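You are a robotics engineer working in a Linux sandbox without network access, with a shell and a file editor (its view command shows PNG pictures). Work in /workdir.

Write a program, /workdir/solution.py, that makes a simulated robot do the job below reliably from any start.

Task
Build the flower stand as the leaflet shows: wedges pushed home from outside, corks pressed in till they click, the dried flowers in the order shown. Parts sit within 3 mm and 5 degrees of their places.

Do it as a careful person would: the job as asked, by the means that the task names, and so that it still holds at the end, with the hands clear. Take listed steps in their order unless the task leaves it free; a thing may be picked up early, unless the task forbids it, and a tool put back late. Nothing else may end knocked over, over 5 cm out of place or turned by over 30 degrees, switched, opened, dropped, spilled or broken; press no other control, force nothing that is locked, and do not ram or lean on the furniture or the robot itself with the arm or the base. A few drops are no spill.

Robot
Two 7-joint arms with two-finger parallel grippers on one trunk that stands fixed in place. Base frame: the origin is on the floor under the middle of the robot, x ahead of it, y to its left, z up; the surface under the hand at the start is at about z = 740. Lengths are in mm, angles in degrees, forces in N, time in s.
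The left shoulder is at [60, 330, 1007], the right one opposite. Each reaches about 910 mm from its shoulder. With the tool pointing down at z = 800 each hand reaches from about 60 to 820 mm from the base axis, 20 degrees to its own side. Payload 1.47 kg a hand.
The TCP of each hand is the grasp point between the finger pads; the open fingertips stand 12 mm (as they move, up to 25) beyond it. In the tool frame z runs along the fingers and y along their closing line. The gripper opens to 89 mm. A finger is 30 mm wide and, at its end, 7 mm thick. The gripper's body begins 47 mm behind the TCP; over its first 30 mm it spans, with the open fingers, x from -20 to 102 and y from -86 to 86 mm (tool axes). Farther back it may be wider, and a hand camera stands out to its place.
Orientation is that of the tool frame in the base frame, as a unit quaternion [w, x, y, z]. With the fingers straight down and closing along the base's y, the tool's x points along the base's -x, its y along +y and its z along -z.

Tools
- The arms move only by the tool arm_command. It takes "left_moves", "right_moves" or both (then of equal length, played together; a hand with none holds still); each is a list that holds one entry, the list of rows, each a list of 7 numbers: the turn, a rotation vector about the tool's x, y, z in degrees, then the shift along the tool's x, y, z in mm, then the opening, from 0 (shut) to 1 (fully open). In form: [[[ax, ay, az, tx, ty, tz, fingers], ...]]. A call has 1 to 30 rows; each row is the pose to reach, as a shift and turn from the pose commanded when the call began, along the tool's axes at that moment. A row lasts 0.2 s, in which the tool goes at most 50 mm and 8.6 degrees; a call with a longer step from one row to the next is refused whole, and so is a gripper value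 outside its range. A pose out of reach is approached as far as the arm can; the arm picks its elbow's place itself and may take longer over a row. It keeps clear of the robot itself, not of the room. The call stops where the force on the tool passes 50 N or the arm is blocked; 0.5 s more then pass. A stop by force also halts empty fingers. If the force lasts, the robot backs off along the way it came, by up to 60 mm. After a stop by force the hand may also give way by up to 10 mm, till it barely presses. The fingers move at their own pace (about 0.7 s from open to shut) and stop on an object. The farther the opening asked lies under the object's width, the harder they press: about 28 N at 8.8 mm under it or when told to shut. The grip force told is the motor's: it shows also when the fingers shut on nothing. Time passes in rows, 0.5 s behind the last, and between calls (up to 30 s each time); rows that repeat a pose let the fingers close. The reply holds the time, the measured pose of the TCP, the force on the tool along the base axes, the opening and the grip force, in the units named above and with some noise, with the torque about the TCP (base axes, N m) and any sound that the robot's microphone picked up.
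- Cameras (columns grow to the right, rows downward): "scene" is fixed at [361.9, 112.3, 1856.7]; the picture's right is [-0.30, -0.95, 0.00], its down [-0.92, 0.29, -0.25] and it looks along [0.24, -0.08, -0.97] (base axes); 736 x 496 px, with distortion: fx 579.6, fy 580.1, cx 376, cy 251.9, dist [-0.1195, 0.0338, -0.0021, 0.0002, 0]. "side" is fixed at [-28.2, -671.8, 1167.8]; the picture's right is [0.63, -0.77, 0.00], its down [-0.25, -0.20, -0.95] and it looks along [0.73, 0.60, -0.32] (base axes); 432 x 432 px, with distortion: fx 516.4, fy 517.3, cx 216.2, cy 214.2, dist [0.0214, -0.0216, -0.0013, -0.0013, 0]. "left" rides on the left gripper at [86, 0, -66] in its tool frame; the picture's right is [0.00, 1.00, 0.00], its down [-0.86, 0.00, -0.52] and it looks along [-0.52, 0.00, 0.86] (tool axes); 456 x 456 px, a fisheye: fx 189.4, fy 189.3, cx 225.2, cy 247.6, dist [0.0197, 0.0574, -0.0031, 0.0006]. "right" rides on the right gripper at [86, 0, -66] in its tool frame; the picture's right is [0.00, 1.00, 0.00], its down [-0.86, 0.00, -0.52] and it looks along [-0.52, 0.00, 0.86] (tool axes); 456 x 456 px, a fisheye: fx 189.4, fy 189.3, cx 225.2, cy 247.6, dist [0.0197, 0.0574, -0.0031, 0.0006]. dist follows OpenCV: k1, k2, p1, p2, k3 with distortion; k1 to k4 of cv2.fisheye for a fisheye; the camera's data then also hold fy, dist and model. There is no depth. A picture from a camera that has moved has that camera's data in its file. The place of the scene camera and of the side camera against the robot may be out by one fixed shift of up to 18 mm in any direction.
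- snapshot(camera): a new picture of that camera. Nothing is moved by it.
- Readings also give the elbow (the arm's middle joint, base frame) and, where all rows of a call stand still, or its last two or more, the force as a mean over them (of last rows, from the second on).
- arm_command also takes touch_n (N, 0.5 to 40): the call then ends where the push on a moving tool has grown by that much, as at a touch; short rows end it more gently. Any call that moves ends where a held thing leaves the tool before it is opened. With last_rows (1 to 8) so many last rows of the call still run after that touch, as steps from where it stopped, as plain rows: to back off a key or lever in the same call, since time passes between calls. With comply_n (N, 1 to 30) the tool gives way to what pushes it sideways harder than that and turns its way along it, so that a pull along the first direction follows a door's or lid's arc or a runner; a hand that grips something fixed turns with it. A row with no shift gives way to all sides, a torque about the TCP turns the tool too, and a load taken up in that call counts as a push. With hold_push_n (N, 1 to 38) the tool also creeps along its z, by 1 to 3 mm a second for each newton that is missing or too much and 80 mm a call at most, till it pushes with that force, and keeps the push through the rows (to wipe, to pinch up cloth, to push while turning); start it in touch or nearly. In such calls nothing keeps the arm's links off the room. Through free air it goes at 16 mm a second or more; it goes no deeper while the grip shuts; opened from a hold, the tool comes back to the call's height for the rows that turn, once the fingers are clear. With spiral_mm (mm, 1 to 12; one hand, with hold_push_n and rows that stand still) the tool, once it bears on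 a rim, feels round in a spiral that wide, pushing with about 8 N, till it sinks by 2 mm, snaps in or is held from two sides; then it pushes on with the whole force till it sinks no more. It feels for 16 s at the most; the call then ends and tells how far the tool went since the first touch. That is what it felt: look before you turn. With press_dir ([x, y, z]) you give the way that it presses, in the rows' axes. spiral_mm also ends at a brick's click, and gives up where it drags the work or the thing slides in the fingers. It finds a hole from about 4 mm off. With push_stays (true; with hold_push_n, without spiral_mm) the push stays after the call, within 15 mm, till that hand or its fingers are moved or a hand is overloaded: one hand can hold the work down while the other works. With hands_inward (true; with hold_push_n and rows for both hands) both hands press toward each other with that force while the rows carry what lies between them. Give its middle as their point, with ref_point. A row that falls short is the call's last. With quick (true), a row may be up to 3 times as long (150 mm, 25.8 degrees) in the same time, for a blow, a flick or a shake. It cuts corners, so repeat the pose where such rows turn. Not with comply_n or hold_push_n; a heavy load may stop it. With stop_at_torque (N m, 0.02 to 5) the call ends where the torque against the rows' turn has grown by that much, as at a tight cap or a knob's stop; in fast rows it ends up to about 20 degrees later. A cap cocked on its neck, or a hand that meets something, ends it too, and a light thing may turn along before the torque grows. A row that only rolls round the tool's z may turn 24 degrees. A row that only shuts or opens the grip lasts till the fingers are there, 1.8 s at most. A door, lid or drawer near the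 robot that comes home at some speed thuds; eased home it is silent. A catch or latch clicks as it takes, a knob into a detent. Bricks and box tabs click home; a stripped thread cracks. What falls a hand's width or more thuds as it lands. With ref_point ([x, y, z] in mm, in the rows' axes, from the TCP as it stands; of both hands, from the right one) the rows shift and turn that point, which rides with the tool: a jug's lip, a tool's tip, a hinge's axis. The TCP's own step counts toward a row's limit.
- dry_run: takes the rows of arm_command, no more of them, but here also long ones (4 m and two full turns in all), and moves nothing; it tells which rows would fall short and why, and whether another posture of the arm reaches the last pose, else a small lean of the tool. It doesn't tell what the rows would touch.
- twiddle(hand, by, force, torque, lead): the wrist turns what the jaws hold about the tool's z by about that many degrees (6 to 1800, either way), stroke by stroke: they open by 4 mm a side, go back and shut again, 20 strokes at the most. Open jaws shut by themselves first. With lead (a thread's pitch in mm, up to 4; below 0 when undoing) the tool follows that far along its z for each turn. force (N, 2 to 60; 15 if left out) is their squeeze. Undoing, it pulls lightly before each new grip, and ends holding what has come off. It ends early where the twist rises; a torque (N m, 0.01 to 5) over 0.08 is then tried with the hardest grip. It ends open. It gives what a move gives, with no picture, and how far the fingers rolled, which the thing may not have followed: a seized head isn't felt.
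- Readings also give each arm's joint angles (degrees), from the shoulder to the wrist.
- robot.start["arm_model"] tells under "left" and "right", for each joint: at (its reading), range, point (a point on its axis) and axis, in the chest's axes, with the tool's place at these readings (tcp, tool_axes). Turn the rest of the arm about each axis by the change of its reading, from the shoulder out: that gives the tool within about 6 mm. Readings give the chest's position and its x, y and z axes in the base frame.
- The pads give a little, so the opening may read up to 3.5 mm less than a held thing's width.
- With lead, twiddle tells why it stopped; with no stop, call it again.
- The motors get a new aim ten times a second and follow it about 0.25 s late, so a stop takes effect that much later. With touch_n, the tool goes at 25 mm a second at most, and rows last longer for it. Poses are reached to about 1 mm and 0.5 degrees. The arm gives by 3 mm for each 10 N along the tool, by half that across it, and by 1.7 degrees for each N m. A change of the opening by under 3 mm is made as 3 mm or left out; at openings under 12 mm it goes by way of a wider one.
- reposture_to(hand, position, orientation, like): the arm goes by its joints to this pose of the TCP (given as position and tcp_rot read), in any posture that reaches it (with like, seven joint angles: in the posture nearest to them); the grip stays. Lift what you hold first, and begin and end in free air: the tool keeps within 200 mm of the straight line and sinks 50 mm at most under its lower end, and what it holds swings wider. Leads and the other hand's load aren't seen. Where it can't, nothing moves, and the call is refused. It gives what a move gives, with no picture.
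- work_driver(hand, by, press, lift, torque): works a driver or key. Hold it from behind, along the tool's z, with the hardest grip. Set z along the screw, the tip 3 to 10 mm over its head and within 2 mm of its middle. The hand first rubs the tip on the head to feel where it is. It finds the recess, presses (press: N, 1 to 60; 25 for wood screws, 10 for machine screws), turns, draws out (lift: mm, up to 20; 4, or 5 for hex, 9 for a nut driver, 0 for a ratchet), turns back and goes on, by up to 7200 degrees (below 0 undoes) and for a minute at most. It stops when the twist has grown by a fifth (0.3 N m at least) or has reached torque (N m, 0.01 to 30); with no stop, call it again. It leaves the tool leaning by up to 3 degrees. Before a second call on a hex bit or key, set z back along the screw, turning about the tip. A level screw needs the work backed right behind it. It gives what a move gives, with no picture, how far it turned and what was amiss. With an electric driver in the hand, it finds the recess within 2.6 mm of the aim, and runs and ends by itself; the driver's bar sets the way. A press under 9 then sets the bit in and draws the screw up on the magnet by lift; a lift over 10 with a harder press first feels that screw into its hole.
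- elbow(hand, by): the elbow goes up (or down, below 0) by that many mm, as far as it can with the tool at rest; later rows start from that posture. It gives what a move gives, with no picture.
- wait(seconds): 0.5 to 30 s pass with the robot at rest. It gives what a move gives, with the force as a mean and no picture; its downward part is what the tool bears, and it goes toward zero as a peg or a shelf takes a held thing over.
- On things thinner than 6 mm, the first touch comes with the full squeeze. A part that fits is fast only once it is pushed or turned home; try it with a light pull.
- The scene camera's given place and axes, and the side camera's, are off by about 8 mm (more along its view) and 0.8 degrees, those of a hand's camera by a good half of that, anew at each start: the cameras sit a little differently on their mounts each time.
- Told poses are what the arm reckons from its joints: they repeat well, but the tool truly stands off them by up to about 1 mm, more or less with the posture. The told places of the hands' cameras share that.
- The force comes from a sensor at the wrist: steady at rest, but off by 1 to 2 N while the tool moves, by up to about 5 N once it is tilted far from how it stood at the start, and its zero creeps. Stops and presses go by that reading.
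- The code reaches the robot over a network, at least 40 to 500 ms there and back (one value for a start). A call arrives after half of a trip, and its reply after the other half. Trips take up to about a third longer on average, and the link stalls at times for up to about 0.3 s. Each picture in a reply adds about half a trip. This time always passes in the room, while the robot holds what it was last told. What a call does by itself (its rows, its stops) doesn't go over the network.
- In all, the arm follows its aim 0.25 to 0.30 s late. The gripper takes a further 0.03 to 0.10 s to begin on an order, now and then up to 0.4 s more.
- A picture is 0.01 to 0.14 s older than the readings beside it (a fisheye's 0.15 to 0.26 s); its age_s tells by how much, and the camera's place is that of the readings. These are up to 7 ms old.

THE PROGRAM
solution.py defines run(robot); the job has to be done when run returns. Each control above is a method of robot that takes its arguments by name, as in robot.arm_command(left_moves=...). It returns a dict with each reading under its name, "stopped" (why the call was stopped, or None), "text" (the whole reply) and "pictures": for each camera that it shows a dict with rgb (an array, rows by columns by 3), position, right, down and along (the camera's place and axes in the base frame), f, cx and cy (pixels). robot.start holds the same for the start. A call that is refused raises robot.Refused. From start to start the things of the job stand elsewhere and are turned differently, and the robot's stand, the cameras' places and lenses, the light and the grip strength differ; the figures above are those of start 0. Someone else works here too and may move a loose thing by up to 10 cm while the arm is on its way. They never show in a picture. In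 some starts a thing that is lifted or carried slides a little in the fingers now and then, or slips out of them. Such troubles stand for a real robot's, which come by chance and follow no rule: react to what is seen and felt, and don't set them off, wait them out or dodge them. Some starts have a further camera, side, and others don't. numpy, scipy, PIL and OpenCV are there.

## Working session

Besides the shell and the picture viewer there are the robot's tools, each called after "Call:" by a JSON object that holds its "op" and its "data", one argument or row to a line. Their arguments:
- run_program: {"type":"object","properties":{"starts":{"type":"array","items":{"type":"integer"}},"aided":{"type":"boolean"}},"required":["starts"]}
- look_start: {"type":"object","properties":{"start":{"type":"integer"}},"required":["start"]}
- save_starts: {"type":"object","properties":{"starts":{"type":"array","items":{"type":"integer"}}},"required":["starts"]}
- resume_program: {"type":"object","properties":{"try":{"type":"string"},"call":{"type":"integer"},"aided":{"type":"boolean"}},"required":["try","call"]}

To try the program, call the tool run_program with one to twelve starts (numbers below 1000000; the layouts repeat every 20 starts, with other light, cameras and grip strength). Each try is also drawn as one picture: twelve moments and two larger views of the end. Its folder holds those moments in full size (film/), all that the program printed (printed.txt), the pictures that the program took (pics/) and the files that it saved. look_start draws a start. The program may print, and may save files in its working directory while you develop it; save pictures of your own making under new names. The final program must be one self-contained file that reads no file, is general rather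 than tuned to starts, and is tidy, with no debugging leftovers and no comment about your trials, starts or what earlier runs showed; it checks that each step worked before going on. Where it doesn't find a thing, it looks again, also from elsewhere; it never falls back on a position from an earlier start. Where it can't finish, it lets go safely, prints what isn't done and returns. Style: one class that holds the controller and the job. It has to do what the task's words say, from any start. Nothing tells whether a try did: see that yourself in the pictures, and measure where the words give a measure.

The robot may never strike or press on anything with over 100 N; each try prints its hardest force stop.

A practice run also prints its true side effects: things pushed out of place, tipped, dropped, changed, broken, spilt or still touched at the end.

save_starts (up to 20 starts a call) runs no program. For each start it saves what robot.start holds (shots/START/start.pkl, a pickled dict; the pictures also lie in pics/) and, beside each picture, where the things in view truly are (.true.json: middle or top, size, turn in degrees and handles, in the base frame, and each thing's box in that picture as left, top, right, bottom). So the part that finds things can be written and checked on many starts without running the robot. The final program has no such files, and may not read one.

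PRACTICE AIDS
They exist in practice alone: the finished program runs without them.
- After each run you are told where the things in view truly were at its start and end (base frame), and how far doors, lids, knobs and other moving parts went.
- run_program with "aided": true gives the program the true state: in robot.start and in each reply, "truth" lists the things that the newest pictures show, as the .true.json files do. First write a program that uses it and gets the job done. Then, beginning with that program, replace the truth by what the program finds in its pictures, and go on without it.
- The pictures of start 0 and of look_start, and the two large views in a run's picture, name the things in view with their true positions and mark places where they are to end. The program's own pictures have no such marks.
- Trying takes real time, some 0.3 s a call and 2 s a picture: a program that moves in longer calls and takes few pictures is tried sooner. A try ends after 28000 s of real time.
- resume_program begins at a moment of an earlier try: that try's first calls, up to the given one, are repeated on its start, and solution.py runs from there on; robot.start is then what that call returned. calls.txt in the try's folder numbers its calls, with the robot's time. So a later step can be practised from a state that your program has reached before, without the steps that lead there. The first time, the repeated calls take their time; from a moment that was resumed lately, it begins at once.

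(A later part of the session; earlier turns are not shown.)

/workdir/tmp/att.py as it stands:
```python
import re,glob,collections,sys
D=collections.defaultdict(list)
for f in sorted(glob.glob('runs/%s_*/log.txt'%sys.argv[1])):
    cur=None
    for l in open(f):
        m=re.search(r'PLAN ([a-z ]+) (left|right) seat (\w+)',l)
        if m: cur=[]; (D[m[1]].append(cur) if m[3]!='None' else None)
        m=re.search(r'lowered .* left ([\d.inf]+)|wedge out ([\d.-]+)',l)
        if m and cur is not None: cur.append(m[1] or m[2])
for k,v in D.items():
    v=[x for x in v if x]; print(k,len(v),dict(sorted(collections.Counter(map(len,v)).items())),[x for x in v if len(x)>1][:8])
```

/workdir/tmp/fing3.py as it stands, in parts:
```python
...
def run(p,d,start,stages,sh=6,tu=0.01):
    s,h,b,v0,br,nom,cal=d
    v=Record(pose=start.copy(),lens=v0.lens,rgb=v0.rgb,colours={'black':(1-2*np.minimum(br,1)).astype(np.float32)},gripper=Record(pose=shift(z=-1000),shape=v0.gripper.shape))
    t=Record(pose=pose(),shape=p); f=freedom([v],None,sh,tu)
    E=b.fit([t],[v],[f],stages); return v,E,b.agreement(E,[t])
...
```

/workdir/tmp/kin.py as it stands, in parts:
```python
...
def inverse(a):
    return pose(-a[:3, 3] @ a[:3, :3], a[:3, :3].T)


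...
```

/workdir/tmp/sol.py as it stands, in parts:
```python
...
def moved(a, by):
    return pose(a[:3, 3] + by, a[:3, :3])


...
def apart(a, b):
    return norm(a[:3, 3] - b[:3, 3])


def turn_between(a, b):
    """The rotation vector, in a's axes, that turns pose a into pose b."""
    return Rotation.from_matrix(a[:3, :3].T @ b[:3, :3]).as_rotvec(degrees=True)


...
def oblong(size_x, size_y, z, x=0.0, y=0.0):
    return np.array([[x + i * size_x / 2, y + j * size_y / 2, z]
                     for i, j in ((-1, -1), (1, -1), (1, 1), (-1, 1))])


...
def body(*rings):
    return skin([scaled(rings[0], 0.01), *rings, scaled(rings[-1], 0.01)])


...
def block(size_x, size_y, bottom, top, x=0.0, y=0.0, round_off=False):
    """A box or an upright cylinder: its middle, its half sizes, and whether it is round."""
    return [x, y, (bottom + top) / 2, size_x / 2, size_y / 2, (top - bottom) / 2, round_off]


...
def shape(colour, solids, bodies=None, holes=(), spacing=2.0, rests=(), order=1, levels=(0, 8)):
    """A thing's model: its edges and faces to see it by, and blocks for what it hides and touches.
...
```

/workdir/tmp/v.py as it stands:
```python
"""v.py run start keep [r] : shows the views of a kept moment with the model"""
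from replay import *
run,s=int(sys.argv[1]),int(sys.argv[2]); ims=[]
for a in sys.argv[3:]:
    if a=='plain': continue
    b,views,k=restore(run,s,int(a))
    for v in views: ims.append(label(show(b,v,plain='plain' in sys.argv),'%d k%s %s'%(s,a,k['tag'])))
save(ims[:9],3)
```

View /workdir/tmp/o.png

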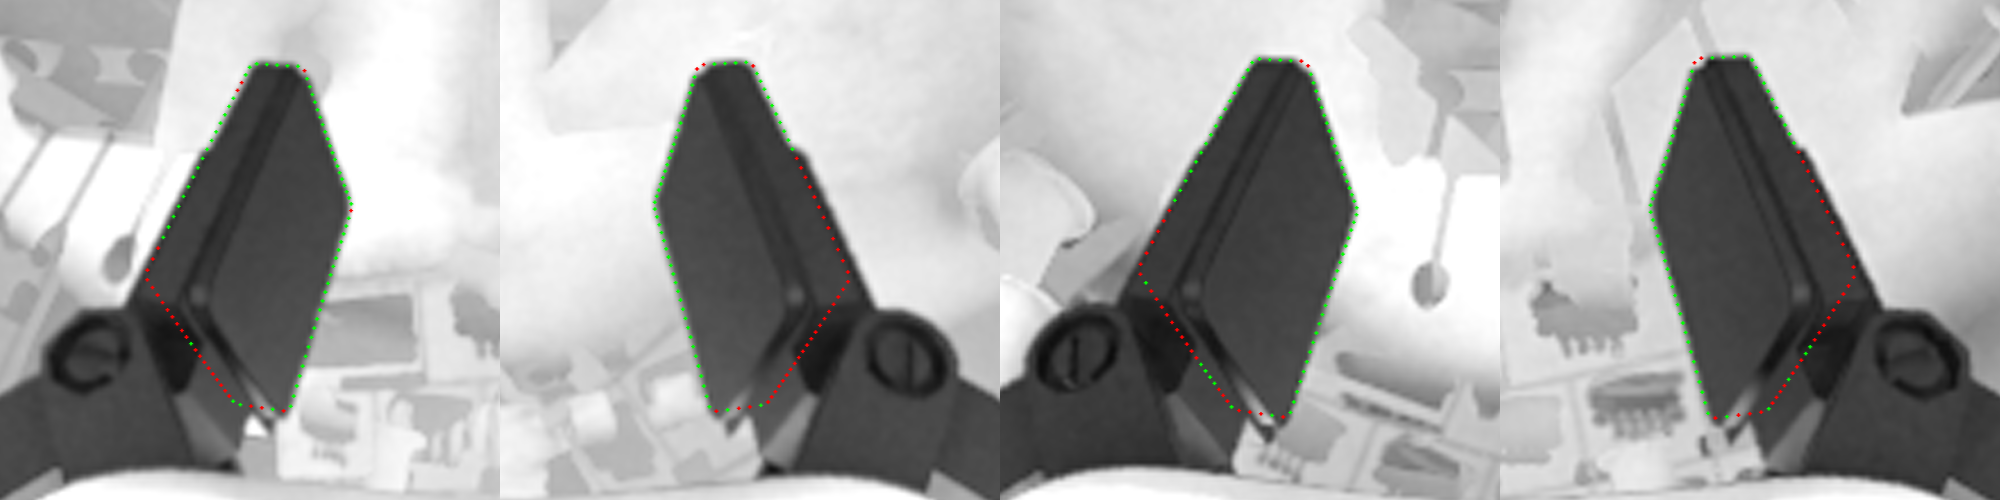

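```bash
cd /workdir; cat > tmp/fing5.py <<'E'
sys_=__import__('sys'); sys_.path.insert(0,'/workdir/tmp')
from fing3 import *
F=shape('black',[block(30,7.7,-25,9.7,y=sd*48.5) for sd in (-1,1)],spacing=1.5)
WS=[(r,True) for r in (20,16,12,8,5,3,2,1.5)]
for d in D:
    v,E,a=run(F,d,d[5],WS); v2,E2,a2=run(F,d,d[6],WS)
    print(d[0],d[1][0],'from nominal: off cal',(inverse(d[6])@v.pose)[:3,3].round(1),'%.2f'%a,'from cal',(inverse(d[6])@v2.pose)[:3,3].round(1),'%.2f'%a2,'rot',turn_between(d[5],d[6]).round(2))
# capture range
rng=np.random.default_rng(0); bad=0
for d in good:
    for i in range(10):
        e=rng.normal(size=3)*6
        v,E,a=run(F,d,moved(d[6],e),WS)
        if apart(v.pose,d[6])>3: bad+=1; print(d[0],e.round(1),(v.pose-d[6])[:3,3].round(1),'%.2f'%a)
print(bad)
E
time ./py tmp/fing5.py
```

```text
41 l from nominal: off cal [0.7 0.1 1. ] 0.47 from cal [-0.4  0.8  0.6] 0.47 rot [ 0.4   0.49 -0.09]
41 r from nominal: off cal [ 0.2  0.3 -0.3] 0.50 from cal [-0.5 -0.2 -0.1] 0.50 rot [-0.29  0.23 -0.21]
43 l from nominal: off cal [-0.1  0.8 -0.2] 0.48 from cal [-0.5  0.5 -0.3] 0.48 rot [-0.17  0.03 -0.29]
43 r from nominal: off cal [-0.4  0.1 -1.2] 0.46 from cal [-1.   0.  -1.2] 0.46 rot [-0.01  0.24 -0.07]
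45 l from nominal: off cal [-1.1  0.4  0.8] 0.47 from cal [-0.6  0.1  1. ] 0.47 rot [-0.15 -0.28 -0.15]
45 r from nominal: off cal [-2.2 -0.3  0.7] 0.46 from cal [-0.3 -0.4  0.8] 0.48 rot [-0.08 -0.73  0.45]
46 l from nominal: off cal [-0.3  0.3  1.4] 0.45 from cal [-0.4  0.4  1.1] 0.49 rot [ 0.2  -0.09 -0.38]
46 r from nominal: off cal [-0.  -0.4  0.5] 0.48 from cal [-0.4 -0.6  0.5] 0.48 rot [-0.1   0.14 -0.03]
47 l from nominal: off cal [0.6 2.  0.4] 0.41 from cal [-0.5  0.6  0.6] 0.45 rot [-0.49  0.51  0.25]
47 r from nominal: off cal [-0.3  0.2  0.3] 0.46 from cal [-0.5  0.3  0.2] 0.46 rot [ 0.07  0.09 -0.02]
49 l from nominal: off cal [ 0.4  2.  -0.9] 0.48 from cal [-0.2  1.1 -0.5] 0.47 rot [-0.51  0.27 -0.06]
49 r from nominal: off cal [ 0.1  0.2 -0.8] 0.43 from cal [-0.4 -0.3 -0.6] 0.43 rot [-0.26  0.19 -0.15]
52 l from nominal: off cal [-0.5  0.5 -0.6] 0.48 from cal [-0.8  0.4 -0.6] 0.48 rot [-0.04  0.1  -0.1 ]
52 r from nominal: off cal [-1.1  0.7 -0.3] 0.52 from cal [-0.8  0.2 -0. ] 0.52 rot [-0.32 -0.19 -0.04]
53 l from nominal: off cal [ 0.5  0.7 -0.2] 0.47 from cal [-0.5  0.6 -0.4] 0.49 rot [-0.06  0.52  0.14]
53 r from nominal: off cal [-0.2  0.6  1.5] 0.43 from cal [-0.5  0.6  1.1] 0.46 rot [-0.11 -0.08 -0.44]
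54 l from nominal: off cal [-2.   3.6 -1.8] 0.45 from cal [-1.5  2.2 -1.5] 0.46 rot [-0.74 -0.06  0.41]
54 r from nominal: off cal [-2.1 -0.5  0.4] 0.49 from cal [-1.  -0.3  0.2] 0.50 rot [ 0.15 -0.34  0.43]
55 l from nominal: off cal [0.1 0.8 0.4] 0.50 from cal [-0.4  0.3  0.6] 0.50 rot [-0.35  0.25  0.08]
55 r from nominal: off cal [-0.4 -0.   0. ] 0.48 from cal [-0.2 -0.3  0.3] 0.48 rot [-0.24 -0.03  0.18]
58 l from nominal: off cal [ -1.6   9.2 -11.4] 0.49 from cal [ -1.9   8.2 -10.5] 0.41 rot [-0.31 -0.16 -0.6 ]
58 r from nominal: off cal [ 1.8 -0.6 -0.2] 0.49 from cal [ 1.  -0.6 -0.1] 0.47 rot [-0.07  0.26 -0.27]
71 l from nominal: off cal [0.4 0.6 0.6] 0.46 from cal [-0.3  0.6  0.7] 0.49 rot [-0.05  0.41  0.1 ]
71 r from nominal: off cal [-1.   0.5 -0.5] 0.44 from cal [-0.5 -0.7 -0.1] 0.44 rot [-0.67 -0.21 -0.02]
46 [ 0.8 13.9 -4.7] [ 3.9  2.  -2.8] 0.27
46 [ -5.8 -18.6  -6.9] [ -1.9 -18.8  -1.8] 0.06
47 [-5.  14.1 -4.2] [-19.2   8.3  -0.7] 0.09
52 [-8.3 12.   5.7] [-11.6   7.3  11.7] 0.17
53 [ -1.5 -23.4   2.8] [ -3.1 -22.9   3.2] 0.06
54 [ 3.3 10.6 -2.9] [-1.1 -1.6 -2.5] 0.46
54 [ 0.6 -4.2 -7.1] [-1.1 -1.6 -2.5] 0.46
54 [-4.3 -2.1  8.1] [-1.1 -1.6 -2.4] 0.46
54 [ 0.  -4.7  0.9] [-1.1 -1.6 -2.5] 0.46
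54 [ 1.3 -4.1  6.9] [-1.1 -1.6 -2.5] 0.46
54 [-11.3  -1.3   4. ] [-1.1 -1.6 -2.5] 0.46
54 [-8.   2.2  7.8] [-1.1 -1.6 -2.5] 0.46
54 [  2.7 -10.1  -4.4] [-1.1 -1.6 -2.5] 0.46
54 [ 7.4  1.8 -0.1] [-1.1 -1.6 -2.5] 0.46
54 [ 2.6  4.3 -4.3] [-1.1 -1.6 -2.5] 0.46
58 [ -4.6 -14.5  -7.2] [-15.4  -6.8  -4. ] 0.13
16
real	0m10.677s
user	0m10.188s
sys	0m0.465s
```

```bash
cd /workdir; cat > tmp/fing6.py <<'E'
sys_=__import__('sys'); sys_.path.insert(0,'/workdir/tmp')
from fing3 import *
WS=[(r,True) for r in (20,16,12,8,5,3,2,1.5)]
def mk(yi,th,tip,base,th2):
    # tapered: full thickness at the tip, thin at the base
    return shape('black',[block(30,th,base,tip,y=sd*(yi+th/2)) for sd in (-1,1)],[body(oblong(30,th2,-25,0,sd*(yi+th2/2)),oblong(30,th,base,0,sd*(yi+th/2)),oblong(30,th,tip,0,sd*(yi+th/2))) for sd in (-1,1)],spacing=1.5)
for name,F in dict(box=shape('black',[block(30,7.7,-25,9.7,y=sd*48.5) for sd in (-1,1)],spacing=1.5),short=shape('black',[block(30,7.7,-4,9.7,y=sd*48.5) for sd in (-1,1)],spacing=1.),
   thick=shape('black',[block(30,8.4,-25,9.7,y=sd*48.8) for sd in (-1,1)],spacing=1.5),taper=mk(44.6,7.7,9.7,-2,2),taper2=mk(44.6,7.7,9.7,-2,10)).items():
    R=[];A=[];R2=[]
    for d in D:
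        if d[0] in (54,58): continue
        v,E,a=run(F,d,d[6],WS); R.append((inverse(d[6])@v.pose)[:3,3]); A.append(a)
        v,E,a=run(F,d,d[5],WS); R2.append((inverse(d[6])@v.pose)[:3,3])
    print(name,np.mean(R,0),np.std(R,0),'%.2f'%np.mean(A),np.abs(R2).max(0))
E
time ./py tmp/fing6.py
```

```text
box [-0.48  0.2   0.18] [0.18 0.47 0.63] 0.47 [2.19 1.99 1.48]
short [-0.5 -0.1 -0.1] [0.18 0.42 0.57] 0.45 [2.17 1.7  1.26]
thick [-0.51  0.09  0.2 ] [0.18 0.39 0.6 ] 0.45 [2.03 1.69 1.38]
taper [-0.5   0.13  0.23] [0.18 0.43 0.63] 0.47 [2.18 1.85 1.28]
taper2 [-0.51 -0.06  0.04] [0.18 0.42 0.59] 0.43 [2.15 1.67 1.22]
real	0m8.631s
user	0m8.164s
sys	0m0.464s
```

```bash
cd /workdir; cat src/55_plan.py
```

```text
    # ------------------------------------------------------------ planning

    def shoulder(self, hand):
        return self.arms[hand].points[0]

    def reach_costs(self, hand, tools, heights, *ways):
        """The strain of each tool pose and of the poses on the ways from it; infinite where the arm can't do them."""
        costs = np.full(len(tools), np.inf)
        near = np.flatnonzero(norm(tools[:, :3, 3] - 170 * tools[:, :3, 2] - self.shoulder(hand)) < 735)
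        if len(near):
            joints, strain = self.postures(hand, tools[near])
            strain += 0.004 * np.abs(joints - self.joints(hand)).sum(1)
            costs[near] = np.where(self.arm_room(heights, hand, joints) > 8, strain, np.inf)
            for way in ways:
                fine = costs[near] < np.inf
                near, joints = near[fine], joints[fine]
                if len(near):
                    farther, strain = self.postures(hand, way[near], joints)
                    costs[near] += np.where(self.arm_room(heights, hand, farther) > 8, 0.3 * strain, np.inf)
        return costs

    def hold_costs(self, places, options, maps, away, seated=False):
        """What it costs to hold a thing, by place, hand, grasp and symmetry; places holds the symmetries of each.

        The hand has to come and go both along its own axis and by the shift away, which is in the thing's frame at
        a seat and else in the base frame.
        """
        shorts = [pose(unit(away) * (grasp.short or 0) * seated) for grasp in options]
        tools = places[:, None] @ np.array([short @ grasp.pose for short, grasp in zip(shorts, options)])[:, None]
        lifted = tools.copy()
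        lifted[..., :3, 3] += places[:, None, :, :3, :3] @ away if seated else away
        lean, roll = np.degrees(np.arccos(np.clip(-tools[..., 2, 2], -1, 1))), np.degrees(np.abs(tools[..., 2, 1]))
        room = np.full(lean.shape, np.inf)
        for k, grasp in enumerate(options):
            cloud = gripper_cloud(grasp.opening, grasp.width, STAND_OFF)
            left = (lean[:, k] < 93) & (roll[:, k] < 25) & (grasp.short is not None or not seated)
            for heights, cost in zip(maps, (13, 8, 3, 1, 0)):
                for poses in (tools, lifted)[:1 + away[:2].any()]:
                    if left.any():
                        left[left] = self.headroom(heights, poses[:, k][left], cloud) > 0.8
                room[:, k][left] = cost * (0.4 if seated else 1) + grasp.cost / 2
        costs, clear = np.full((2, *room.shape), np.inf), room < np.inf
        tools, lifted = tools[clear], lifted[clear]
        for cost, hand in zip(costs, HANDS):
            cost[clear] = self.reach_costs(hand, tools, maps[-1], lifted, tools @ shift(z=-STAND_OFF))
        noise = self.random.exponential(0.01 + min(self.setbacks, 3), (2, 1, *room.shape[1:]))
        return np.moveaxis(costs + room + (lean / 70) ** 2 + (roll / 7) ** 2 + noise, 0, 1)

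    def best_hold(self, places, options, maps):
        """The hand, the grasp and the one of the places that suit best."""
        costs = self.hold_costs(places[None], options, maps, 30 * Z)[0]
        if costs.min() == np.inf:
            raise RuntimeError('no hand gets at it')
        hand, grasp, place = np.unravel_index(costs.argmin(), costs.shape)
        return HANDS[hand], options[grasp], place

    def free_table(self, things, lowest=TABLE):
        """A flat map of how far each point is from these things, the leaflet, and ground under the lowest height."""
        heights = self.relief(things)[0]
        free = ((lowest <= heights) & (heights <= TABLE)).astype(np.uint8)
        return cv2.distanceTransform(free, cv2.DIST_L2, 5).ravel()

    def parking_places(self, thing, count):
        """Random poses in which the thing may be put down on the bare table, many of them at its front edge."""
        model, random, ways = thing.shape, self.random, STEPS[thing.kind].parked
        if thing.pose[2, 2] < 0.9 and not self.load or self.giving_up:
            ways = [*ways, pose(axes=thing.pose[:3, :3])]
        spots = random.uniform((self.edge + 50, -450, 0), (790, 450, 0), (30 * count, 3))
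        if thing.kind in ('wedge', 'sign'):
            spots[::2, 0] = self.edge + random.uniform(30, 44, 15 * count)
        places = motions(spots, np.outer(random.uniform(0, 360, len(spots)), Z))
        places = places @ random.choice(ways, len(spots)) @ pose(-model.middle)
        points = carry_all(places, np.r_[model.corners, random.choice(model.cloud, 50)])
        places[:, 2, 3] += TABLE - points[:, :len(model.corners), 2].min(1)
        room = np.minimum(self.free_table(self.known(thing))[cells(points)], 520 - np.abs(points[..., 1]))
        return places[room.min(1) > 20][:count]

    @staticmethod
    def variants(thing):
        """The poses in which the thing looks as it does now; the first of a round thing has its y level."""
        spin = heading(thing.pose[2]) if len(thing.shape.symmetries) > 2 else 0
        return thing.pose @ turn(Z, spin) @ thing.shape.symmetries

    def plan(self, thing, parks=0, more=()):
        """The first move on the cheapest way of a thing to a seat, over so many places on the table if that helps.

        It tells the hand and the grasp, which may be one of those more, the thing's pose as it is to be taken, and
        where it goes: to a seat, turned by a symmetry, if its turn has come, or else to a place on the table.
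        """
        model, maps, seats = thing.shape, self.relief(self.known(thing)), self.free_seats(thing.kind)
        usual, poses = len(GRASPS[thing.kind]), self.variants(thing)
        options = GRASPS[thing.kind] + ([self.load.grasp] if self.load else list(more))
        if self.load:
            source = np.full((2, len(options), 1), np.inf)
            source[HANDS.index(self.load.hand), -1] = 0
        else:
            source = self.hold_costs(poses[None], options, maps, 60 * Z)[0]
            source[..., 1:] += DETOUR / 2 * (thing.kind == 'sign')
        goals = np.array([self.seat_pose(thing.kind, seat) @ model.symmetries for seat in seats])
        seating = self.hold_costs(goals, options, maps, STEPS[thing.kind].entry, True)
        due = thing.kind == self.open_step()[0] and not self.giving_up
        totals = [np.where(due, seating + source.min(2)[..., None] + (self.load.handicap if self.load else 0), np.inf)]
        if parks and source.min() < np.inf:
            places = self.parking_places(thing, parks)[:, None] @ model.symmetries[::1 + len(poses) // 12]
            parking = self.hold_costs(places, options, maps, 60 * Z)
            own = parking[:, :, :usual].min(3).reshape(len(places), -1)
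            if thing.kind in FLOWERS:
                parking = self.hold_costs(shift(z=8) @ places, options, maps, 60 * Z)
            onward = DETOUR + (own + seating[:, :, :usual].min((0, 3)).ravel()).min(1)
            onward = np.minimum(onward, DETOUR + (own + (own + onward[:, None]).min(0)).min(1))
            onward = onward if due and not more else np.minimum(onward, 60)
            totals.append(parking + source.min(2)[..., None] + onward[:, None, None, None])
        total = min(totals, key=np.min)
        place, hand, grasp, symmetry = np.unravel_index(total.argmin(), total.shape)
        move = Record(cost=total.min(), thing=thing, hand=HANDS[hand], grasp=options[grasp], seat=None,
                      pose=poses[source[hand, grasp].argmin()])
        if total is totals[0]:
            move.seat, move.symmetry = seats[place], model.symmetries[symmetry]
        else:
            move.place = places[place, symmetry]
        return move

    def loose_grasps(self, thing):
        """Random grasps from above that get some hold of the thing as it lies: enough to take it to a freer place."""
        random, count = self.random, 9000 // min(len(thing.shape.symmetries), 8)
        points = carry(thing.pose, random.permutation(thing.shape.cloud)[:600])
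        lines = [heading(axis) for other in (thing, *self.of_kind('parts tray')) if other.pose is not None
                 for axis in other.pose[:3, :3].T if abs(axis[2]) < 0.6]
        yaws = random.choice(lines, count) + 7.5 * random.integers(48, size=count) * (random.random(count) < 0.8)
        leans = random.choice((0, 0, 6, 12, 20, 30, 45), count) * random.choice((-1, 1), count)
        tips = (motions(random.choice(points, count), np.outer(yaws + 90 * random.integers(4, size=count), Z))
                @ motions(random.uniform((-14, 0, -10), (14, 0, -2), (count, 3)), np.outer(180 - leans, Y)))
        tips[:, 2, 3] = np.maximum(tips[:, 2, 3], max(TABLE, points[:, 2].min()) + 1.3 + 16 * np.abs(tips[:, 2, 0]))
        found = []
        for tip in tips:
            local = (points - tip[:3, 3]) @ tip[:3, :3]
            between = local[(np.abs(local[:, 0]) < 17) & (local[:, 2] < 0.5)]
            if len(between) < 10 or local[:, 2].min() < -42:
                continue
            ends = between[:, 1].min(), between[:, 1].max()
            on_pads = between[(np.abs(between[:, 0]) < 11) & (between[:, 2] < -2.5)]
            patches = [on_pads[np.abs(on_pads[:, 1] - end) < 0.6] for end in ends]
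            if all(map(len, patches)):
                a, b = (patch.mean(0) for patch in patches)
                width, askew = 2 * round((ends[1] - ends[0]) / 2), norm((a - b) * (1, 0, 1)) / norm(a - b)
                lever = norm(carry(tip, (a + b) / 2) - self.middle(thing))
                if 4 < width < 70 and askew < 0.5:
                    grip = inverse(self.variants(thing)[0]) @ tip @ shift(0, sum(ends) / 2, -fingertip(width))
                    found.append(Record(pose=grip, width=width, least=2, opening=width + 8, short=None,
                                        cost=8 * askew + (lever / 25) ** 2 - 14 / max(a[2], b[2])))
        return found

    def way_out(self, thing, *waiting):
        """A move that takes the thing out of a tight spot, or one that first takes away what is in the way of that."""
        near = [(norm((self.middle(other) - self.middle(thing))[:2]), other)
                for other in self.known(thing, *waiting, *self.stand()) if other.kind in STEPS]
        near = [other for distance, other in sorted(near, key=lambda pair: pair[0]) if distance < 220]
        options, costs = GRASPS[thing.kind] + ([] if thing.kind in FLOWERS else self.loose_grasps(thing)), []
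        for count in range(len(near) + 1):
            maps = self.relief(self.known(thing, *near[:count]))
            costs.append(self.hold_costs(self.variants(thing)[None], options, maps, 60 * Z).min((0, 1, 3)))
            if costs[-1].min() < 9:
                break
        count = np.argmin(np.min(costs, 1) + 4 * np.sqrt(np.arange(len(costs))))
        self.log('way out', thing.kind, len(options), np.min(costs, 1).round(1), [other.kind for other in near[:count]])  #DBG
        if count:
            return self.way_out(near[count - 1], thing, *waiting)
        return self.plan(thing, 150, [options[k] for k in np.argsort(costs[0])[:12]])

    def vantages(self, hands, point, count, leans=(0, 25), backs=(55, 80, 115, 160, 210)):
        """A hand and poses of its tool from which it sees the point closely and from different sides."""
        rows = np.array([(yaw, lean, back) for yaw in range(0, 360, 20) for lean in leans for back in backs])
        tools = np.array([tool_pose(point, yaw, lean) @ shift(-20, 0, -back) for yaw, lean, back in rows])
        rays = carry_all(tools, np.array([[86, 0, -66]]))[:, 0] - point
        heights, cloud = self.relief(self.obstacles())[-1], gripper_cloud(WIDEST, 0)
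        clear = self.headroom(np.maximum(heights, self.safe_height() - 20), tools, cloud) > 20
        hidden = self.depth(point, unit(rays), self.obstacles(), 2.0) < norm(rays)
        choices = []
        for hand in hands:
            costs = rows[:, 2] / 25 + 6 * hidden + self.reach_costs(hand, tools, heights) + self.random.random(len(rows))
            joints = self.postures(hand, tools)[0]
            costs[~clear] = np.inf
            chosen, total = [], 0
            for _ in range(count):
                chosen, total = chosen + [costs.argmin()], total + costs.min()
                costs = costs + 25 * np.maximum(0, unit(rays) @ unit(rays[chosen[-1]]) - 0.6)
            chosen.sort(key=lambda k: joints[k, 6] * -np.sign(self.joints(hand)[6]))
            choices.append((total, hand, tools[chosen]))
        total, hand, tools = min(choices, key=lambda choice: choice[0])
        if total == np.inf:
            raise RuntimeError('no camera gets a view')
        self.openings[hand] = WIDEST
        return hand, tools

    def site_costs(self, sites, free):
        """How unhandy it is to build with the plinth at each of the poses."""
        parts, rails = (min(HANDS, key=lambda hand: norm(self.shoulder(hand) - self.middle(self.of_kind(kind)[0])))
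                        if self.of_kind(kind)[0].pose is not None else side
                        for kind, side in (('parts tray', 'right'), ('dark rail', 'left')))
        row = carry_all(sites, np.array([(x, ROW_Y, 0) for x in (-135, 0, 135)]))
        reaches = np.c_[norm((row - self.shoulder(parts))[..., :2]) - 640, norm((row[:, 1] - self.shoulder(rails))[:, :2]) - 650]
        facing = dot(sites[:, :2, 1], unit((row[:, 1] - self.shoulder(parts) * (1, 0.5, 0))[:, :2]))
        tall = self.free_table([thing for thing in self.known(*self.stand()) if thing.kind in FLOWERS], 0)
        return ((np.maximum(reaches, 0) / 30) ** 2).sum(1) + 8 * (1 - facing) \
            + (np.maximum(0, 130 - tall[cells(row)].min(1)) / 30) ** 2 \
            + np.maximum(0, 30 - free[cells(carry_all(sites, self.plinth.shape.corners))].min(1)) / 12

    def plan_drag(self, post):
        """A hand, its grasp of the post and the plinth's way to a handier place; None if there is none."""
        shares, start = np.linspace(0, 1, 19)[:, None], self.plinth.pose
        free, outline = self.free_table(self.known(*self.stand())), surface([block(244, 100, 0, 0)], 12)
        outline = outline[(np.abs(outline[:, :2]) > (121, 49)).any(1)].astype(np.float32)
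        begin = np.array([*start[:2, 3], heading(start[:, 0])])
        ends = self.random.uniform((self.edge + 60, -220, begin[2] - 215), (720, 220, begin[2] + 215), (20000, 3))
        costs = self.site_costs(self.planar(ends), free) + np.abs(ends - begin) @ (0.002, 0.002, 0.003)
        fits = free[cells(carry_all(self.planar(ends), outline))].min(1) > 10
        useful = np.flatnonzero(fits & (costs < self.site_costs(start[None], free)[0] - 1))
        chosen = np.repeat(useful[np.argsort(costs[useful])][:1500], 4)
        middles = (begin + ends[chosen]) / 2 + self.random.normal(size=(len(chosen), 3)) * (70, 70, 40) * (np.arange(len(chosen)) % 4)[:, None] / 2
        ways = (1 - shares) ** 2 * begin + 2 * shares * (1 - shares) * middles[:, None] + shares ** 2 * ends[chosen, None]
        ways = self.planar(ways.reshape(-1, 3)).reshape(-1, len(shares), 4, 4)
        room = np.array([free[cells(carry_all(way, outline))].min(1) for way in ways.astype(np.float32)]).reshape(-1, len(shares))
        ways = ways[(room >= np.minimum(8, room[:, :1] - 0.5 + 40 * shares.T)).all(1)]
        heights = self.relief(self.known(*self.stand()))[-1]
        grips = STEPS['post'].seats[post.seat] @ np.array([grasp.pose for grasp in DRAGS])
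        for way in ways[np.unique(np.geomspace(1, max(1, len(ways)), 25).astype(int)) - 1] if len(ways) else []:
            tools, choices = way[::3] @ grips[:, None], []
            for hand in HANDS:
                joints, strain = self.postures(hand, tools.reshape(-1, 4, 4))
                leaps = np.abs(np.diff(joints.reshape(len(DRAGS), -1, 7), axis=1)).max((1, 2))
                strain = np.where(leaps < 80, strain.reshape(len(DRAGS), -1).max(1), np.inf)
                choices += [(cost, hand, grasp) for cost, grasp, poses in zip(strain, DRAGS, tools) if cost < 10
                            and self.headroom(heights, poses, gripper_cloud(grasp.opening, grasp.width, STAND_OFF)).min() > 5]
            if choices:
                return *min(choices, key=lambda choice: choice[0])[1:], way
        return None

    @staticmethod
    def planar(rows):
        """Poses on the table from rows of x, y and yaw."""
        return motions(np.c_[rows[:, :2], np.full(len(rows), TABLE)], np.outer(rows[:, 2], Z))
```

```bash
cd /workdir; cat src/32_move.py; ./py tmp/att.py 010 | tail -20
```

```text
    # ------------------------------------------------------------ moving

    def tool(self, hand):
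        axes = Rotation.from_quat(np.roll(self.state[hand + '_tcp_rot'], -1)).as_matrix()
        return pose(self.state[hand + '_position'], axes)

    def joints(self, hand):
        return np.array(self.state[hand + '_joint angles'])

    def width(self, hand):
        return self.state[hand + '_grip_width']

    def force(self, hand):
        return np.array(self.state[hand + '_wrist_force'])

    def command(self, control, **arguments):
        """Makes a call that moves the robot, and follows what the hand holds."""
        self.state = control(**arguments)
        self.after_call(control, arguments)  #DBG
        self.clicked |= any(sound in str(self.state.get('heard')) for sound in ('snap', 'click'))
        if self.load:
            hand, thing = self.load.hand, self.load.thing
            thing.pose = self.tool(hand) @ inverse(self.load.grasp.pose)
            if self.width(hand) < 1.4:
                self.load = None
                self.lose(thing)
                raise RuntimeError(f'the {thing.kind} slipped out of the fingers')
            if self.width(hand) < self.load.grasp.least - 1:
                self.load.grasp.least, self.load.handicap = 0, 60
                raise RuntimeError(f'the {thing.kind} has turned in the fingers')

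    def go(self, hand, *goals, pace=44.0, **options):
        """Moves the tool straight from goal to goal, by so many mm a row; returns how far it ends from the last."""
        steps, last = [], self.tool(hand)
        for goal in goals:
            count = int(max(apart(last, goal) / pace, norm(turn_between(last, goal)) / 7.8)) + 1
            steps, last = steps + [blend(last, goal, (k + 1) / count) for k in range(count)], goal
        steps += [last] * (len(steps) > 1 and not options)
        for some in np.array_split(steps, (len(steps) + 25) // 26):
            start = self.tool(hand)
            rows = [[*turn_between(start, step), *(inverse(start) @ step)[:3, 3], self.openings[hand] / WIDEST]
                    for step in some]
            self.command(self.robot.arm_command, **{hand + '_moves': [np.round(rows, 3).tolist()]}, **options)
            if self.state['stopped'] or apart(self.tool(hand), some[-1]) > 5:
                break
        return apart(self.tool(hand), last)

    def grip(self, hand, opening):
        self.openings[hand] = opening
        self.go(hand, self.tool(hand))

    def feel(self, hand, force, *goals):
        """Goes slowly from goal to goal till the tool meets something; returns how far it ends from the last."""
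        return self.go(hand, *goals, pace=5, touch_n=force)

    def push_down(self, hand, force, aside=np.zeros(3), **options):
        tool = self.tool(hand)
        self.go(hand, *[moved(tool, aside * share) for share in (0.4, 0.8, 1, 1)], hold_push_n=force,
                press_dir=(-tool[2, :3]).round(4).tolist(), **options)

    def ground(self):
        """A height map of the table, the leaflet and the arms' mounts, with room for whatever stands beside the kit."""
        x, y = (np.arange(size) + corner for size, corner in zip(MAP_SIZE, MAP_CORNER))
        leaflet = max(self.edge, 400) + EDGE_TO_LEAFLET
        ahead = np.select([x < 175, x < self.edge - 3, x < leaflet + 35], [TABLE, 0, TABLE], TABLE + 1.7 * (x - leaflet))
        beside = np.select([y < min(self.breadth, default=-500) - 100, y > max([395, *self.breadth]) + 200],
                           [TABLE + 60, 2000], 0)
        heights = np.maximum(ahead[:, None].astype(np.float32), beside.astype(np.float32))
        for hand in HANDS:
            cv2.circle(heights, (self.shoulder(hand)[:2] - MAP_CORNER)[::-1].astype(int).tolist(), 115, 1090, -1)
        return heights.ravel()

    def relief(self, things):
        """Height maps of the ground and these things; each has them wider by a further margin."""
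        heights = self.ground()
        for thing in things:
            points = carry(thing.pose, thing.shape.cloud).astype(np.float32)
            np.maximum.at(heights, cells(points), points[:, 2])
        maps = [cv2.morphologyEx(heights.reshape(MAP_SIZE), cv2.MORPH_CLOSE, np.ones((3, 3)))]
        for size in (3, 5, 7, 13):
            maps.append(cv2.dilate(maps[-1], cv2.getStructuringElement(cv2.MORPH_ELLIPSE, (size, size))))
        return maps

    @staticmethod
    def headroom(heights, poses, cloud):
        """For each pose, how far the cloud stays above the height map."""
        points = carry_all(np.asarray(poses, np.float32), cloud)
        return (points[..., 2] - heights.ravel()[cells(points)]).min(1)

    def arm_room(self, heights, hand, joints):
        """For each posture, how far the wrist and the forearm stay above the height map."""
        elbows, wrists = self.forward(hand, joints)[3][:, [3, 5], None].transpose(1, 0, 2, 3)
        points = np.concatenate([wrists + share * (elbows - wrists) + ARM_GIRTH
                                 for share in (0, 0.15, 0.3, 0.5, 0.75, 1)], 1)
        return (points[..., 2] - heights.ravel()[cells(points)]).min(1)

    def bulk(self, hand):
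        """Points on the gripper and on what it holds, in the tool's frame."""
        loaded = self.load and self.load.hand == hand
        widths = round(self.width(hand)), round(self.width(hand) if loaded else self.openings[hand])
        cloud = gripper_cloud(max(widths), min(widths))
        if loaded:
            cloud = np.r_[cloud, carry(inverse(self.load.grasp.pose), self.load.thing.shape.cloud[::5])]
        return cloud.astype(np.float32)

    def obstacles(self):
        return self.known(self.load.thing) if self.load else self.known()

    def safe_height(self):
        """The height to keep above while things stand in unknown places."""
        heights = [thing.shape.corners[:, 2].max() + 25 for thing in self.things if thing.pose is None]
        return TABLE + max(heights, default=0)

    def nearness(self, hand, joints):
        """For each posture of this arm, how far it is from the other arm."""
        bones = []
        for side, angles in ((hand, joints), (other_hand(hand), self.joints(other_hand(hand))[None])):
            frame, tcp, _, points = self.forward(side, angles)
            chain = np.stack([points[:, 3], points[:, 5], tcp - 200 * frame[..., 2], tcp, tcp + frame @ (95, 0, -60)], 1)
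            bones.append(np.concatenate([chain[:, 1:] + share * (chain[:, :-1] - chain[:, 1:])
                                         for share in (0, 0.33, 0.67)], 1))
        return norm(bones[0][:, :, None] - bones[1][0]).min((1, 2))

    def ascent(self, hand, start, joints):
        """Poses and postures straight above this one; higher up they draw in where the arm is too short."""
        inward = unit((self.shoulder(hand) - start[:3, 3]) * (1, 1, 0))
        poses, postures, pulls = [start], [joints], np.array([0, 8, 16, 28])
        for step in range(12):
            options = [moved(poses[-1], 25 * Z + pull * inward) for pull in pulls]
            found, strain = self.postures(hand, options, postures[-1])
            best = np.argmin(strain + (0.1 if step > 1 else 2) * pulls)
            if np.isinf(strain[best]) or poses[-1][2, 3] > 1150:
                break
            poses, postures = poses + [options[best]], postures + [found[best]]
        return np.array(poses), np.array(postures)

    def route(self, hand, goal, by_rows):
        """The way to a pose: up, across as low as is clear, and down; by rows if no joint has to swing far."""
        (joints,), (strain,) = self.postures(hand, [goal])
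        if np.isinf(strain):
            raise RuntimeError('a pose is out of reach')
        ups, leaving = self.ascent(hand, self.tool(hand), self.joints(hand))
        downs, coming = self.ascent(hand, goal, joints)
        heights, cloud, routes = self.relief(self.obstacles())[-1], self.bulk(hand), []
        lowest = [carry_all(poses, cloud)[..., 2].min(1) for poses in (ups, downs)]
        for level in self.safe_height() + np.arange(0, 400, 15):
            up, down = (min(np.searchsorted(low, level), len(low) - 1) for low in lowest)
            postures, change = np.linspace(leaving[up], coming[down], 41), np.abs(coming[down] - leaving[up])
            across = self.tool_poses(hand, postures)
            across[:, :3, 3] += np.linspace((ups[up] - across[0])[:3, 3], (downs[down] - across[-1])[:3, 3], 41)
            room = min(self.headroom(heights, across, cloud).min(), self.arm_room(heights, hand, postures).min() + 10)
            plain = by_rows and postures[:, 5].min() > 15 and change[2] < 25 and change[4] < 70 and abs(joints[6]) < 160
            routes.append(Record(room=room, plain=plain, up=ups[:up + 1], across=across, down=downs[down::-1],
                                 postures=np.r_[postures, coming[:down]]))
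            if room > 15:
                break
        return max(routes, key=lambda route: route.room)

    def follow(self, hand, *goals):
        """Goes by rows through free air; returns whether the hand got there, and backs off if it met something."""
        if not goals or self.go(hand, *goals) < 4:
            return True
        if 'force' in (self.state['stopped'] or '') or norm(self.force(hand)) > 8:
            self.go(hand, moved(self.tool(hand), 40 * Z), pace=15)
            raise RuntimeError('the hand met something on its way')
        return False

    def swing(self, hand, poses, postures):
        """Goes through these poses by the joints, in pieces that are nearly straight; by rows where that is refused."""
        points = poses[:, :3, 3]
        stray = norm(points - np.linspace(points[0], points[-1], len(points))).max()
        marks = np.linspace(0, len(poses) - 1, 2 + int(np.sqrt(stray / 35))).astype(int)
        for first, last in zip(marks, marks[1:]):
            try:
                self.command(self.robot.reposture_to, hand=hand, position=points[last].tolist(),
                             orientation=np.roll(Rotation.from_matrix(poses[last, :3, :3]).as_quat(), 1).tolist(),
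                             like=postures[last].tolist())
            except self.robot.Refused:
                self.log('REFUSED', hand, points[first].round(), points[last].round(), self.joints(hand).round(), postures[last].round(), len(marks) - 1)  #DBG
                self.follow(hand, *thin_out(poses[first:last + 1]))
            if apart(self.tool(hand), poses[last]) > 15:
                break

    def travel(self, hand, goal, by_rows=True):
        """Takes the hand to a pose in free air."""
        route = self.route(hand, goal, by_rows)
        if goal is not AT_EASE[hand]:
            if route.room < 0:
                self.rest(hand)
                raise RuntimeError('there is no clear way')
            if self.nearness(hand, route.postures).min() < ARMS_APART:
                self.rest(other_hand(hand))
        up, across, down = map(thin_out, (route.up, route.across, route.down))
        if route.plain:
            if not self.follow(hand, *up, route.up[-1], *across, route.down[0], *down, goal):
                self.travel(hand, goal, False)
            return
        self.follow(hand, *up or route.up)
        self.swing(hand, route.across, route.postures)
        if apart(self.tool(hand), route.down[0]) > 5 or not self.follow(hand, *down):
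            raise RuntimeError('the hand did not get there')

    def rest(self, hand):
        if apart(self.tool(hand), AT_EASE[hand]) > 20:
            self.travel(hand, AT_EASE[hand])
post 24 {1: 13, 2: 9, 3: 1, 8: 1} [['19.1', '5.8'], ['7.8', '3.4'], ['19.2', '5.2'], ['18.5', '2.5'], ['18.9', '18.2', '3.2'], ['18.0', '1.6'], ['18.4', '5.1'], ['18.5', '14.2', '20.9', '18.1', '20.9', '18.9', '19.7', '15.0']]
dark rail 32 {1: 4, 2: 3, 3: 2, 8: 23} [['inf', '2.8'], ['inf', '59.4', 'inf', 'inf', 'inf', 'inf', 'inf', 'inf'], ['inf', 'inf', '1.8'], ['inf', 'inf', 'inf', 'inf', 'inf', 'inf', 'inf', 'inf'], ['inf', 'inf', '2.7'], ['inf', '3.2'], ['8.8', '8.8', '9.0', '8.8', '9.0', '8.8', 'inf', '8.5'], ['7.9', '64.9', '61.8', '57.9', 'inf', '56.6', 'inf', '55.8']]
pale rail 9 {1: 5, 2: 2, 3: 2} [['inf', '3.0'], ['inf', 'inf', '2.6'], ['inf', '3.2'], ['inf', 'inf', '3.1']]
wedge 17 {1: 15, 2: 2} [['19.8', '7.0'], ['29.9', '7.3']]
tube 32 {1: 32} []
cork 32 {1: 31, 2: 1} [['13.2', '5.1']]
lavender 8 {1: 8} []
billy button 8 {1: 8} []
globe amaranth 9 {1: 8, 8: 1} [['47.8', '47.8', '47.5', '83.2', '47.3', '47.4', '47.3', '82.7']]
bunny tail 8 {1: 8} []
sign 8 {1: 2, 2: 5, 4: 1} [['13.7', '2.9'], ['15.3', '2.7'], ['14.6', '7.8', '14.3', '4.7'], ['12.8', '6.1'], ['11.9', '2.4'], ['15.2', '3.3']]
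```

```bash
cd /workdir; for s in 41 43 45 46 47 49 52 53 54 55 58 71; do awk -v s=$s '/PLAN/{k=$3" "$4} /sight skipped/{c[k]++; v[k]=v[k]" "$4} END{for(x in c) print s,x,c[x],substr(v[x],1,50)}' runs/010_start$s/log.txt; done; W=200 ./lg.py 10 53 1370 1480 2>/dev/null | head -50
```

```text
41 dark rail 1  55
41 billy button 1  59
41 globe amaranth 13  8 7 8 12 12 7 7 12 11 9 8 10 8
41 pale rail 2  56 55
41 lavender left 1  0
43 dark rail 1  48
43 lavender right 1  0
43 pale rail 4  48 48 46 48
45 dark rail 3  55 55 55
45 pale rail 1  53
46 dark rail 11  45 51 51 45 43 44 52 44 52 50 51
46 pale rail 2  52 53
47 dark rail 11  43 42 43 43 43 43 43 43 43 43 42
47 pale rail 1  46
49 dark rail 3  50 51 50
49 pale rail 3  51 50 51
52 dark rail 89  43 51 51 51 50 51 51 51 53 52 53 54 50 55 52 53 5
53 wedge right 1  27
53 dark rail 2  55 56
53 billy button 1  30
53 globe amaranth 1  13
53 pale rail 1  45
54 dark rail 80  43 42 43 43 41 41 43 43 43 43 42 42 41 42 42 43 4
55 dark rail 1  50
55 pale rail 1  52
71 dark rail 1  43
71 pale rail 1  43
1371 #579 r r1 [608.7 -139.6 888.3] l75 F [-2.1, 2.3, -1.8] w 14.4
1372 #580 r r1 [608.7 -139.7 888.3] l75 F [-2.1, 2.3, -1.8] w 16.8
1374 #581 r r1 [608.7 -139.6 888.3] l75 F [-2.1, 2.4, -1.8] w 20.3
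1376 #582 r r7 [625.9 -194.8 902.9] l75 F [-2.1, 2.8, -1.9] w 24.6
#583Lr  k108 sight 0.53 0.52 moved 0.9 plin 0.81/55 pale 0.58/74 dark 0.52/31 post 0.38/17 post 0.22/7 lave 0.60/40 bill 0.42/31 glob 0.30/46 bunn 0.20/43 tube 0.23/12 tube 0.18/9 tube 0.31/7 tube 0.12/7 cork
 sight plinth (552.1 -75.1 751.1) y-57 t0L ERR[0.1 -1.1 0.1 y-0 t0] | wedge (509.2 24.6 840.4) y123 t0L ERR[1.2 -2.4 0.4 y-0 t0]
 check bunn 0.20/0.53
 PLAN sign right seat 0 cost 14.3 grasp 3 [500. -371. 763.]
1381 #584 r r14 [550.5 -282.1 890.7] l36 F [-1.7, 1.7, -0.5] w 61.6
1384 #585 r r14 [523. -371. 842.5] l20 w 61.6
#586Lr  k109 confirm sign edges 0.60 fill 0.56 moved 0.2
 confirm sign (499.8 -370.9 762.7) y90 t0L ERR[-0.2 -0.9 -0.3 y0 t0]
1388 #587 r r13 t3 [502.3 -371. 786.4] l20 w 61.6
1390 #588 r r1 [502.3 -371. 786.5] l20 w 56.2
1391 #589 r r5 [502.3 -370.5 831.5] l20 w 56.2
1396 #590 r r18 [535.4 -171.9 872.8] l9 w 56.2
1400 #591 r r17 [518.5 -96.7 809.7] l20 w 56.2
#592Lr  k110 slid 0.55 0.56 [-4.1 -2.8 3.3] [-7.6 -0. -0.]
 sight 0.67 0.65 moved 2.0 plin 0.73/178 pale 0.15/1 dark 0.63/122 post 0.64/31 post 0.53/40 tube 0.35/4 tube 0.25/8 tube 0.50/7 tube 0.22/16 sign 0.55/47
 sight plinth (551.4 -73.2 751.5) y-57 t0L ERR[-0.6 0.8 0.5 y-0 t0] | sign (520.9 -95.0 786.5) y-57 t0L ERR[0.9 0.0 0.5 y1 t0]
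1403 #593 r r3 [516.7 -95. 802.5] l20 w 56.2
1404 #594 r r3 t5 [517.5 -95.1 800.3] l20 w 56.2 TOUCH3
1405 #595 r r3 t7 [516.6 -94.9 790.2] l20 w 56.2 TOUCH3
 lowered sign left 2.6 [0. 0. 0.]
1408 #596 r r7 [498.1 -106.4 846.5] l20 w 62.0
#597Lr  k111 sight 0.63 0.62 moved 0.6 plin 0.70/177 pale 0.71/99 dark 0.55/163 post 0.64/42 post 0.45/47 tube 0.24/8 tube 0.42/38 tube 0.55/9 tube 0.36/38 wedg 0.43/6 wedg 0.65/13 sign 0.61/39
 sight plinth (550.8 -73.3 751.5) y-58 t0L ERR[-0.2 -0.3 0.5 y0 t0] | sign (518.2 -93.6 767.3) y-58 t1L ERR[0.2 -0.6 0.3 y0 t1]
 check sign 0.61/-0.51
 SETBACK the sign is not in its seat
1410 #598 r r1 [498.8 -106. 871.6] l20 w 88.9
1412 #599 r repost [514.7 -96.4 875.5] l25 w 88.9
1413 #600 r r3 [513.5 -97.6 825.4] l25 w 88.9
#601Lr 1417 #602 r r15 [507.2 -85.1 948.] l14 w 88.9
1421 #603 r r15 [498.1 -94. 927.1] l0 w 88.9
#604Lr 1427 #605 r r24 [463.7 -47.4 965.9] l25 w 88.9
#606Lr  k112 inspect sign LOST
1433 #607 r r22 [421. -360.1 1050.] l17 w 88.9
1438 #608 r r22 [260.6 -459.3 1081.6] l0 w 88.9
1444 #609 l r18 [459.1 284.4 1048.4] l6 w 88.9
1448 #610 l r18 [495.1 95.1 972.] l6 w 88.9
#611Ll 1451 #612 l r9 [619.3 143.7 974.] l6 w 88.9
#613Ll 1455 #614 l r14 [644.2 273.5 973.9] l6 w 88.9
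#615Ll 1456 #616 l r1 [644.2 273.5 973.9] l6 w 88.9
1458 #617 l repost [636.1 352.1 973.7] l6 w 88.9
#618Ll 1461 #619 l r11 [539.6 444.2 973.] l6 w 88.9
#620Ll 1467 #621 r r21 [436.7 -319.5 1052.1] l5 w 88.9
1472 #622 r r21 [484.6 -98. 971.9] l6 w 88.9
#623Lr 1476 #624 r r14 [661.7 -207.9 972.9] l6 w 88.9
#625Lr 1479 #626 r r10 [664.4 -268. 973.4] l6 w 88.9
#627Lr 
```

```bash
cd /workdir; ./py tmp/v.py 10 53 110 111 112 plain; cat runs/00[6-9]_start*/log.txt runs/010_start*/log.txt | grep ' check ' | awk 'NF==4{split($4,a,"/"); if (a[2]<0.1 || a[1]<0.2) print $3,a[1],a[2]}' | sort | awk '{k[$1]=k[$1]" "$2"/"$3} END{for(x in k) print x,k[x]}' | cut -c1-900
```

```text
wedg  0.10/-0.64 0.10/-0.85 0.14/-0.82 0.26/-0.75 0.38/0.02 0.38/0.09 0.39/-0.75 0.40/-0.76 0.44/-0.10 0.44/0.02 0.47/-0.00 0.47/0.06 0.48/0.04 0.49/-0.01 0.49/-0.06 0.49/0.01 0.50/-0.18 0.51/-0.18 0.51/0.03 0.51/0.04 0.52/-0.10 0.52/-0.23 0.52/0.03 0.53/-0.08 0.55/0.04 0.56/0.08 0.57/-0.12 0.57/0.03 0.57/0.03 0.58/0.05 0.59/-0.11 0.60/-0.22 0.61/-0.03
bunn  0.14/0.27
tube  0.01/-0.76 0.08/-0.38 0.11/0.17 0.14/0.28 0.14/0.54 0.17/-0.04 0.17/-0.27 0.19/-0.58 0.19/0.41 0.20/-0.49 0.20/-0.58 0.20/-0.62 0.21/-0.16 0.22/-0.34 0.23/-0.43 0.24/-0.24 0.25/-0.48 0.25/-0.86 0.26/-0.12 0.26/-0.16 0.26/-0.65 0.27/-0.43 0.27/-0.55 0.28/-0.03 0.28/-0.08 0.28/-0.66 0.30/-0.07 0.30/-0.20 0.30/-0.24 0.31/-0.11 0.31/-0.25 0.32/-0.33 0.33/-0.45 0.33/-0.65 0.33/0.03 0.34/-0.60 0.35/-0.10 0.35/0.03 0.36/-0.04 0.36/-0.37 0.41/-0.61 0.42/0.09 0.44/0.06 0.46/-0.55 0.55/-0.57 0.55/-0.63 0.56/-0.51
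bill  0.15/0.16 0.17/0.28 0.18/0.27
pale  0.84/0.06
sign  0.61/-0.51
```

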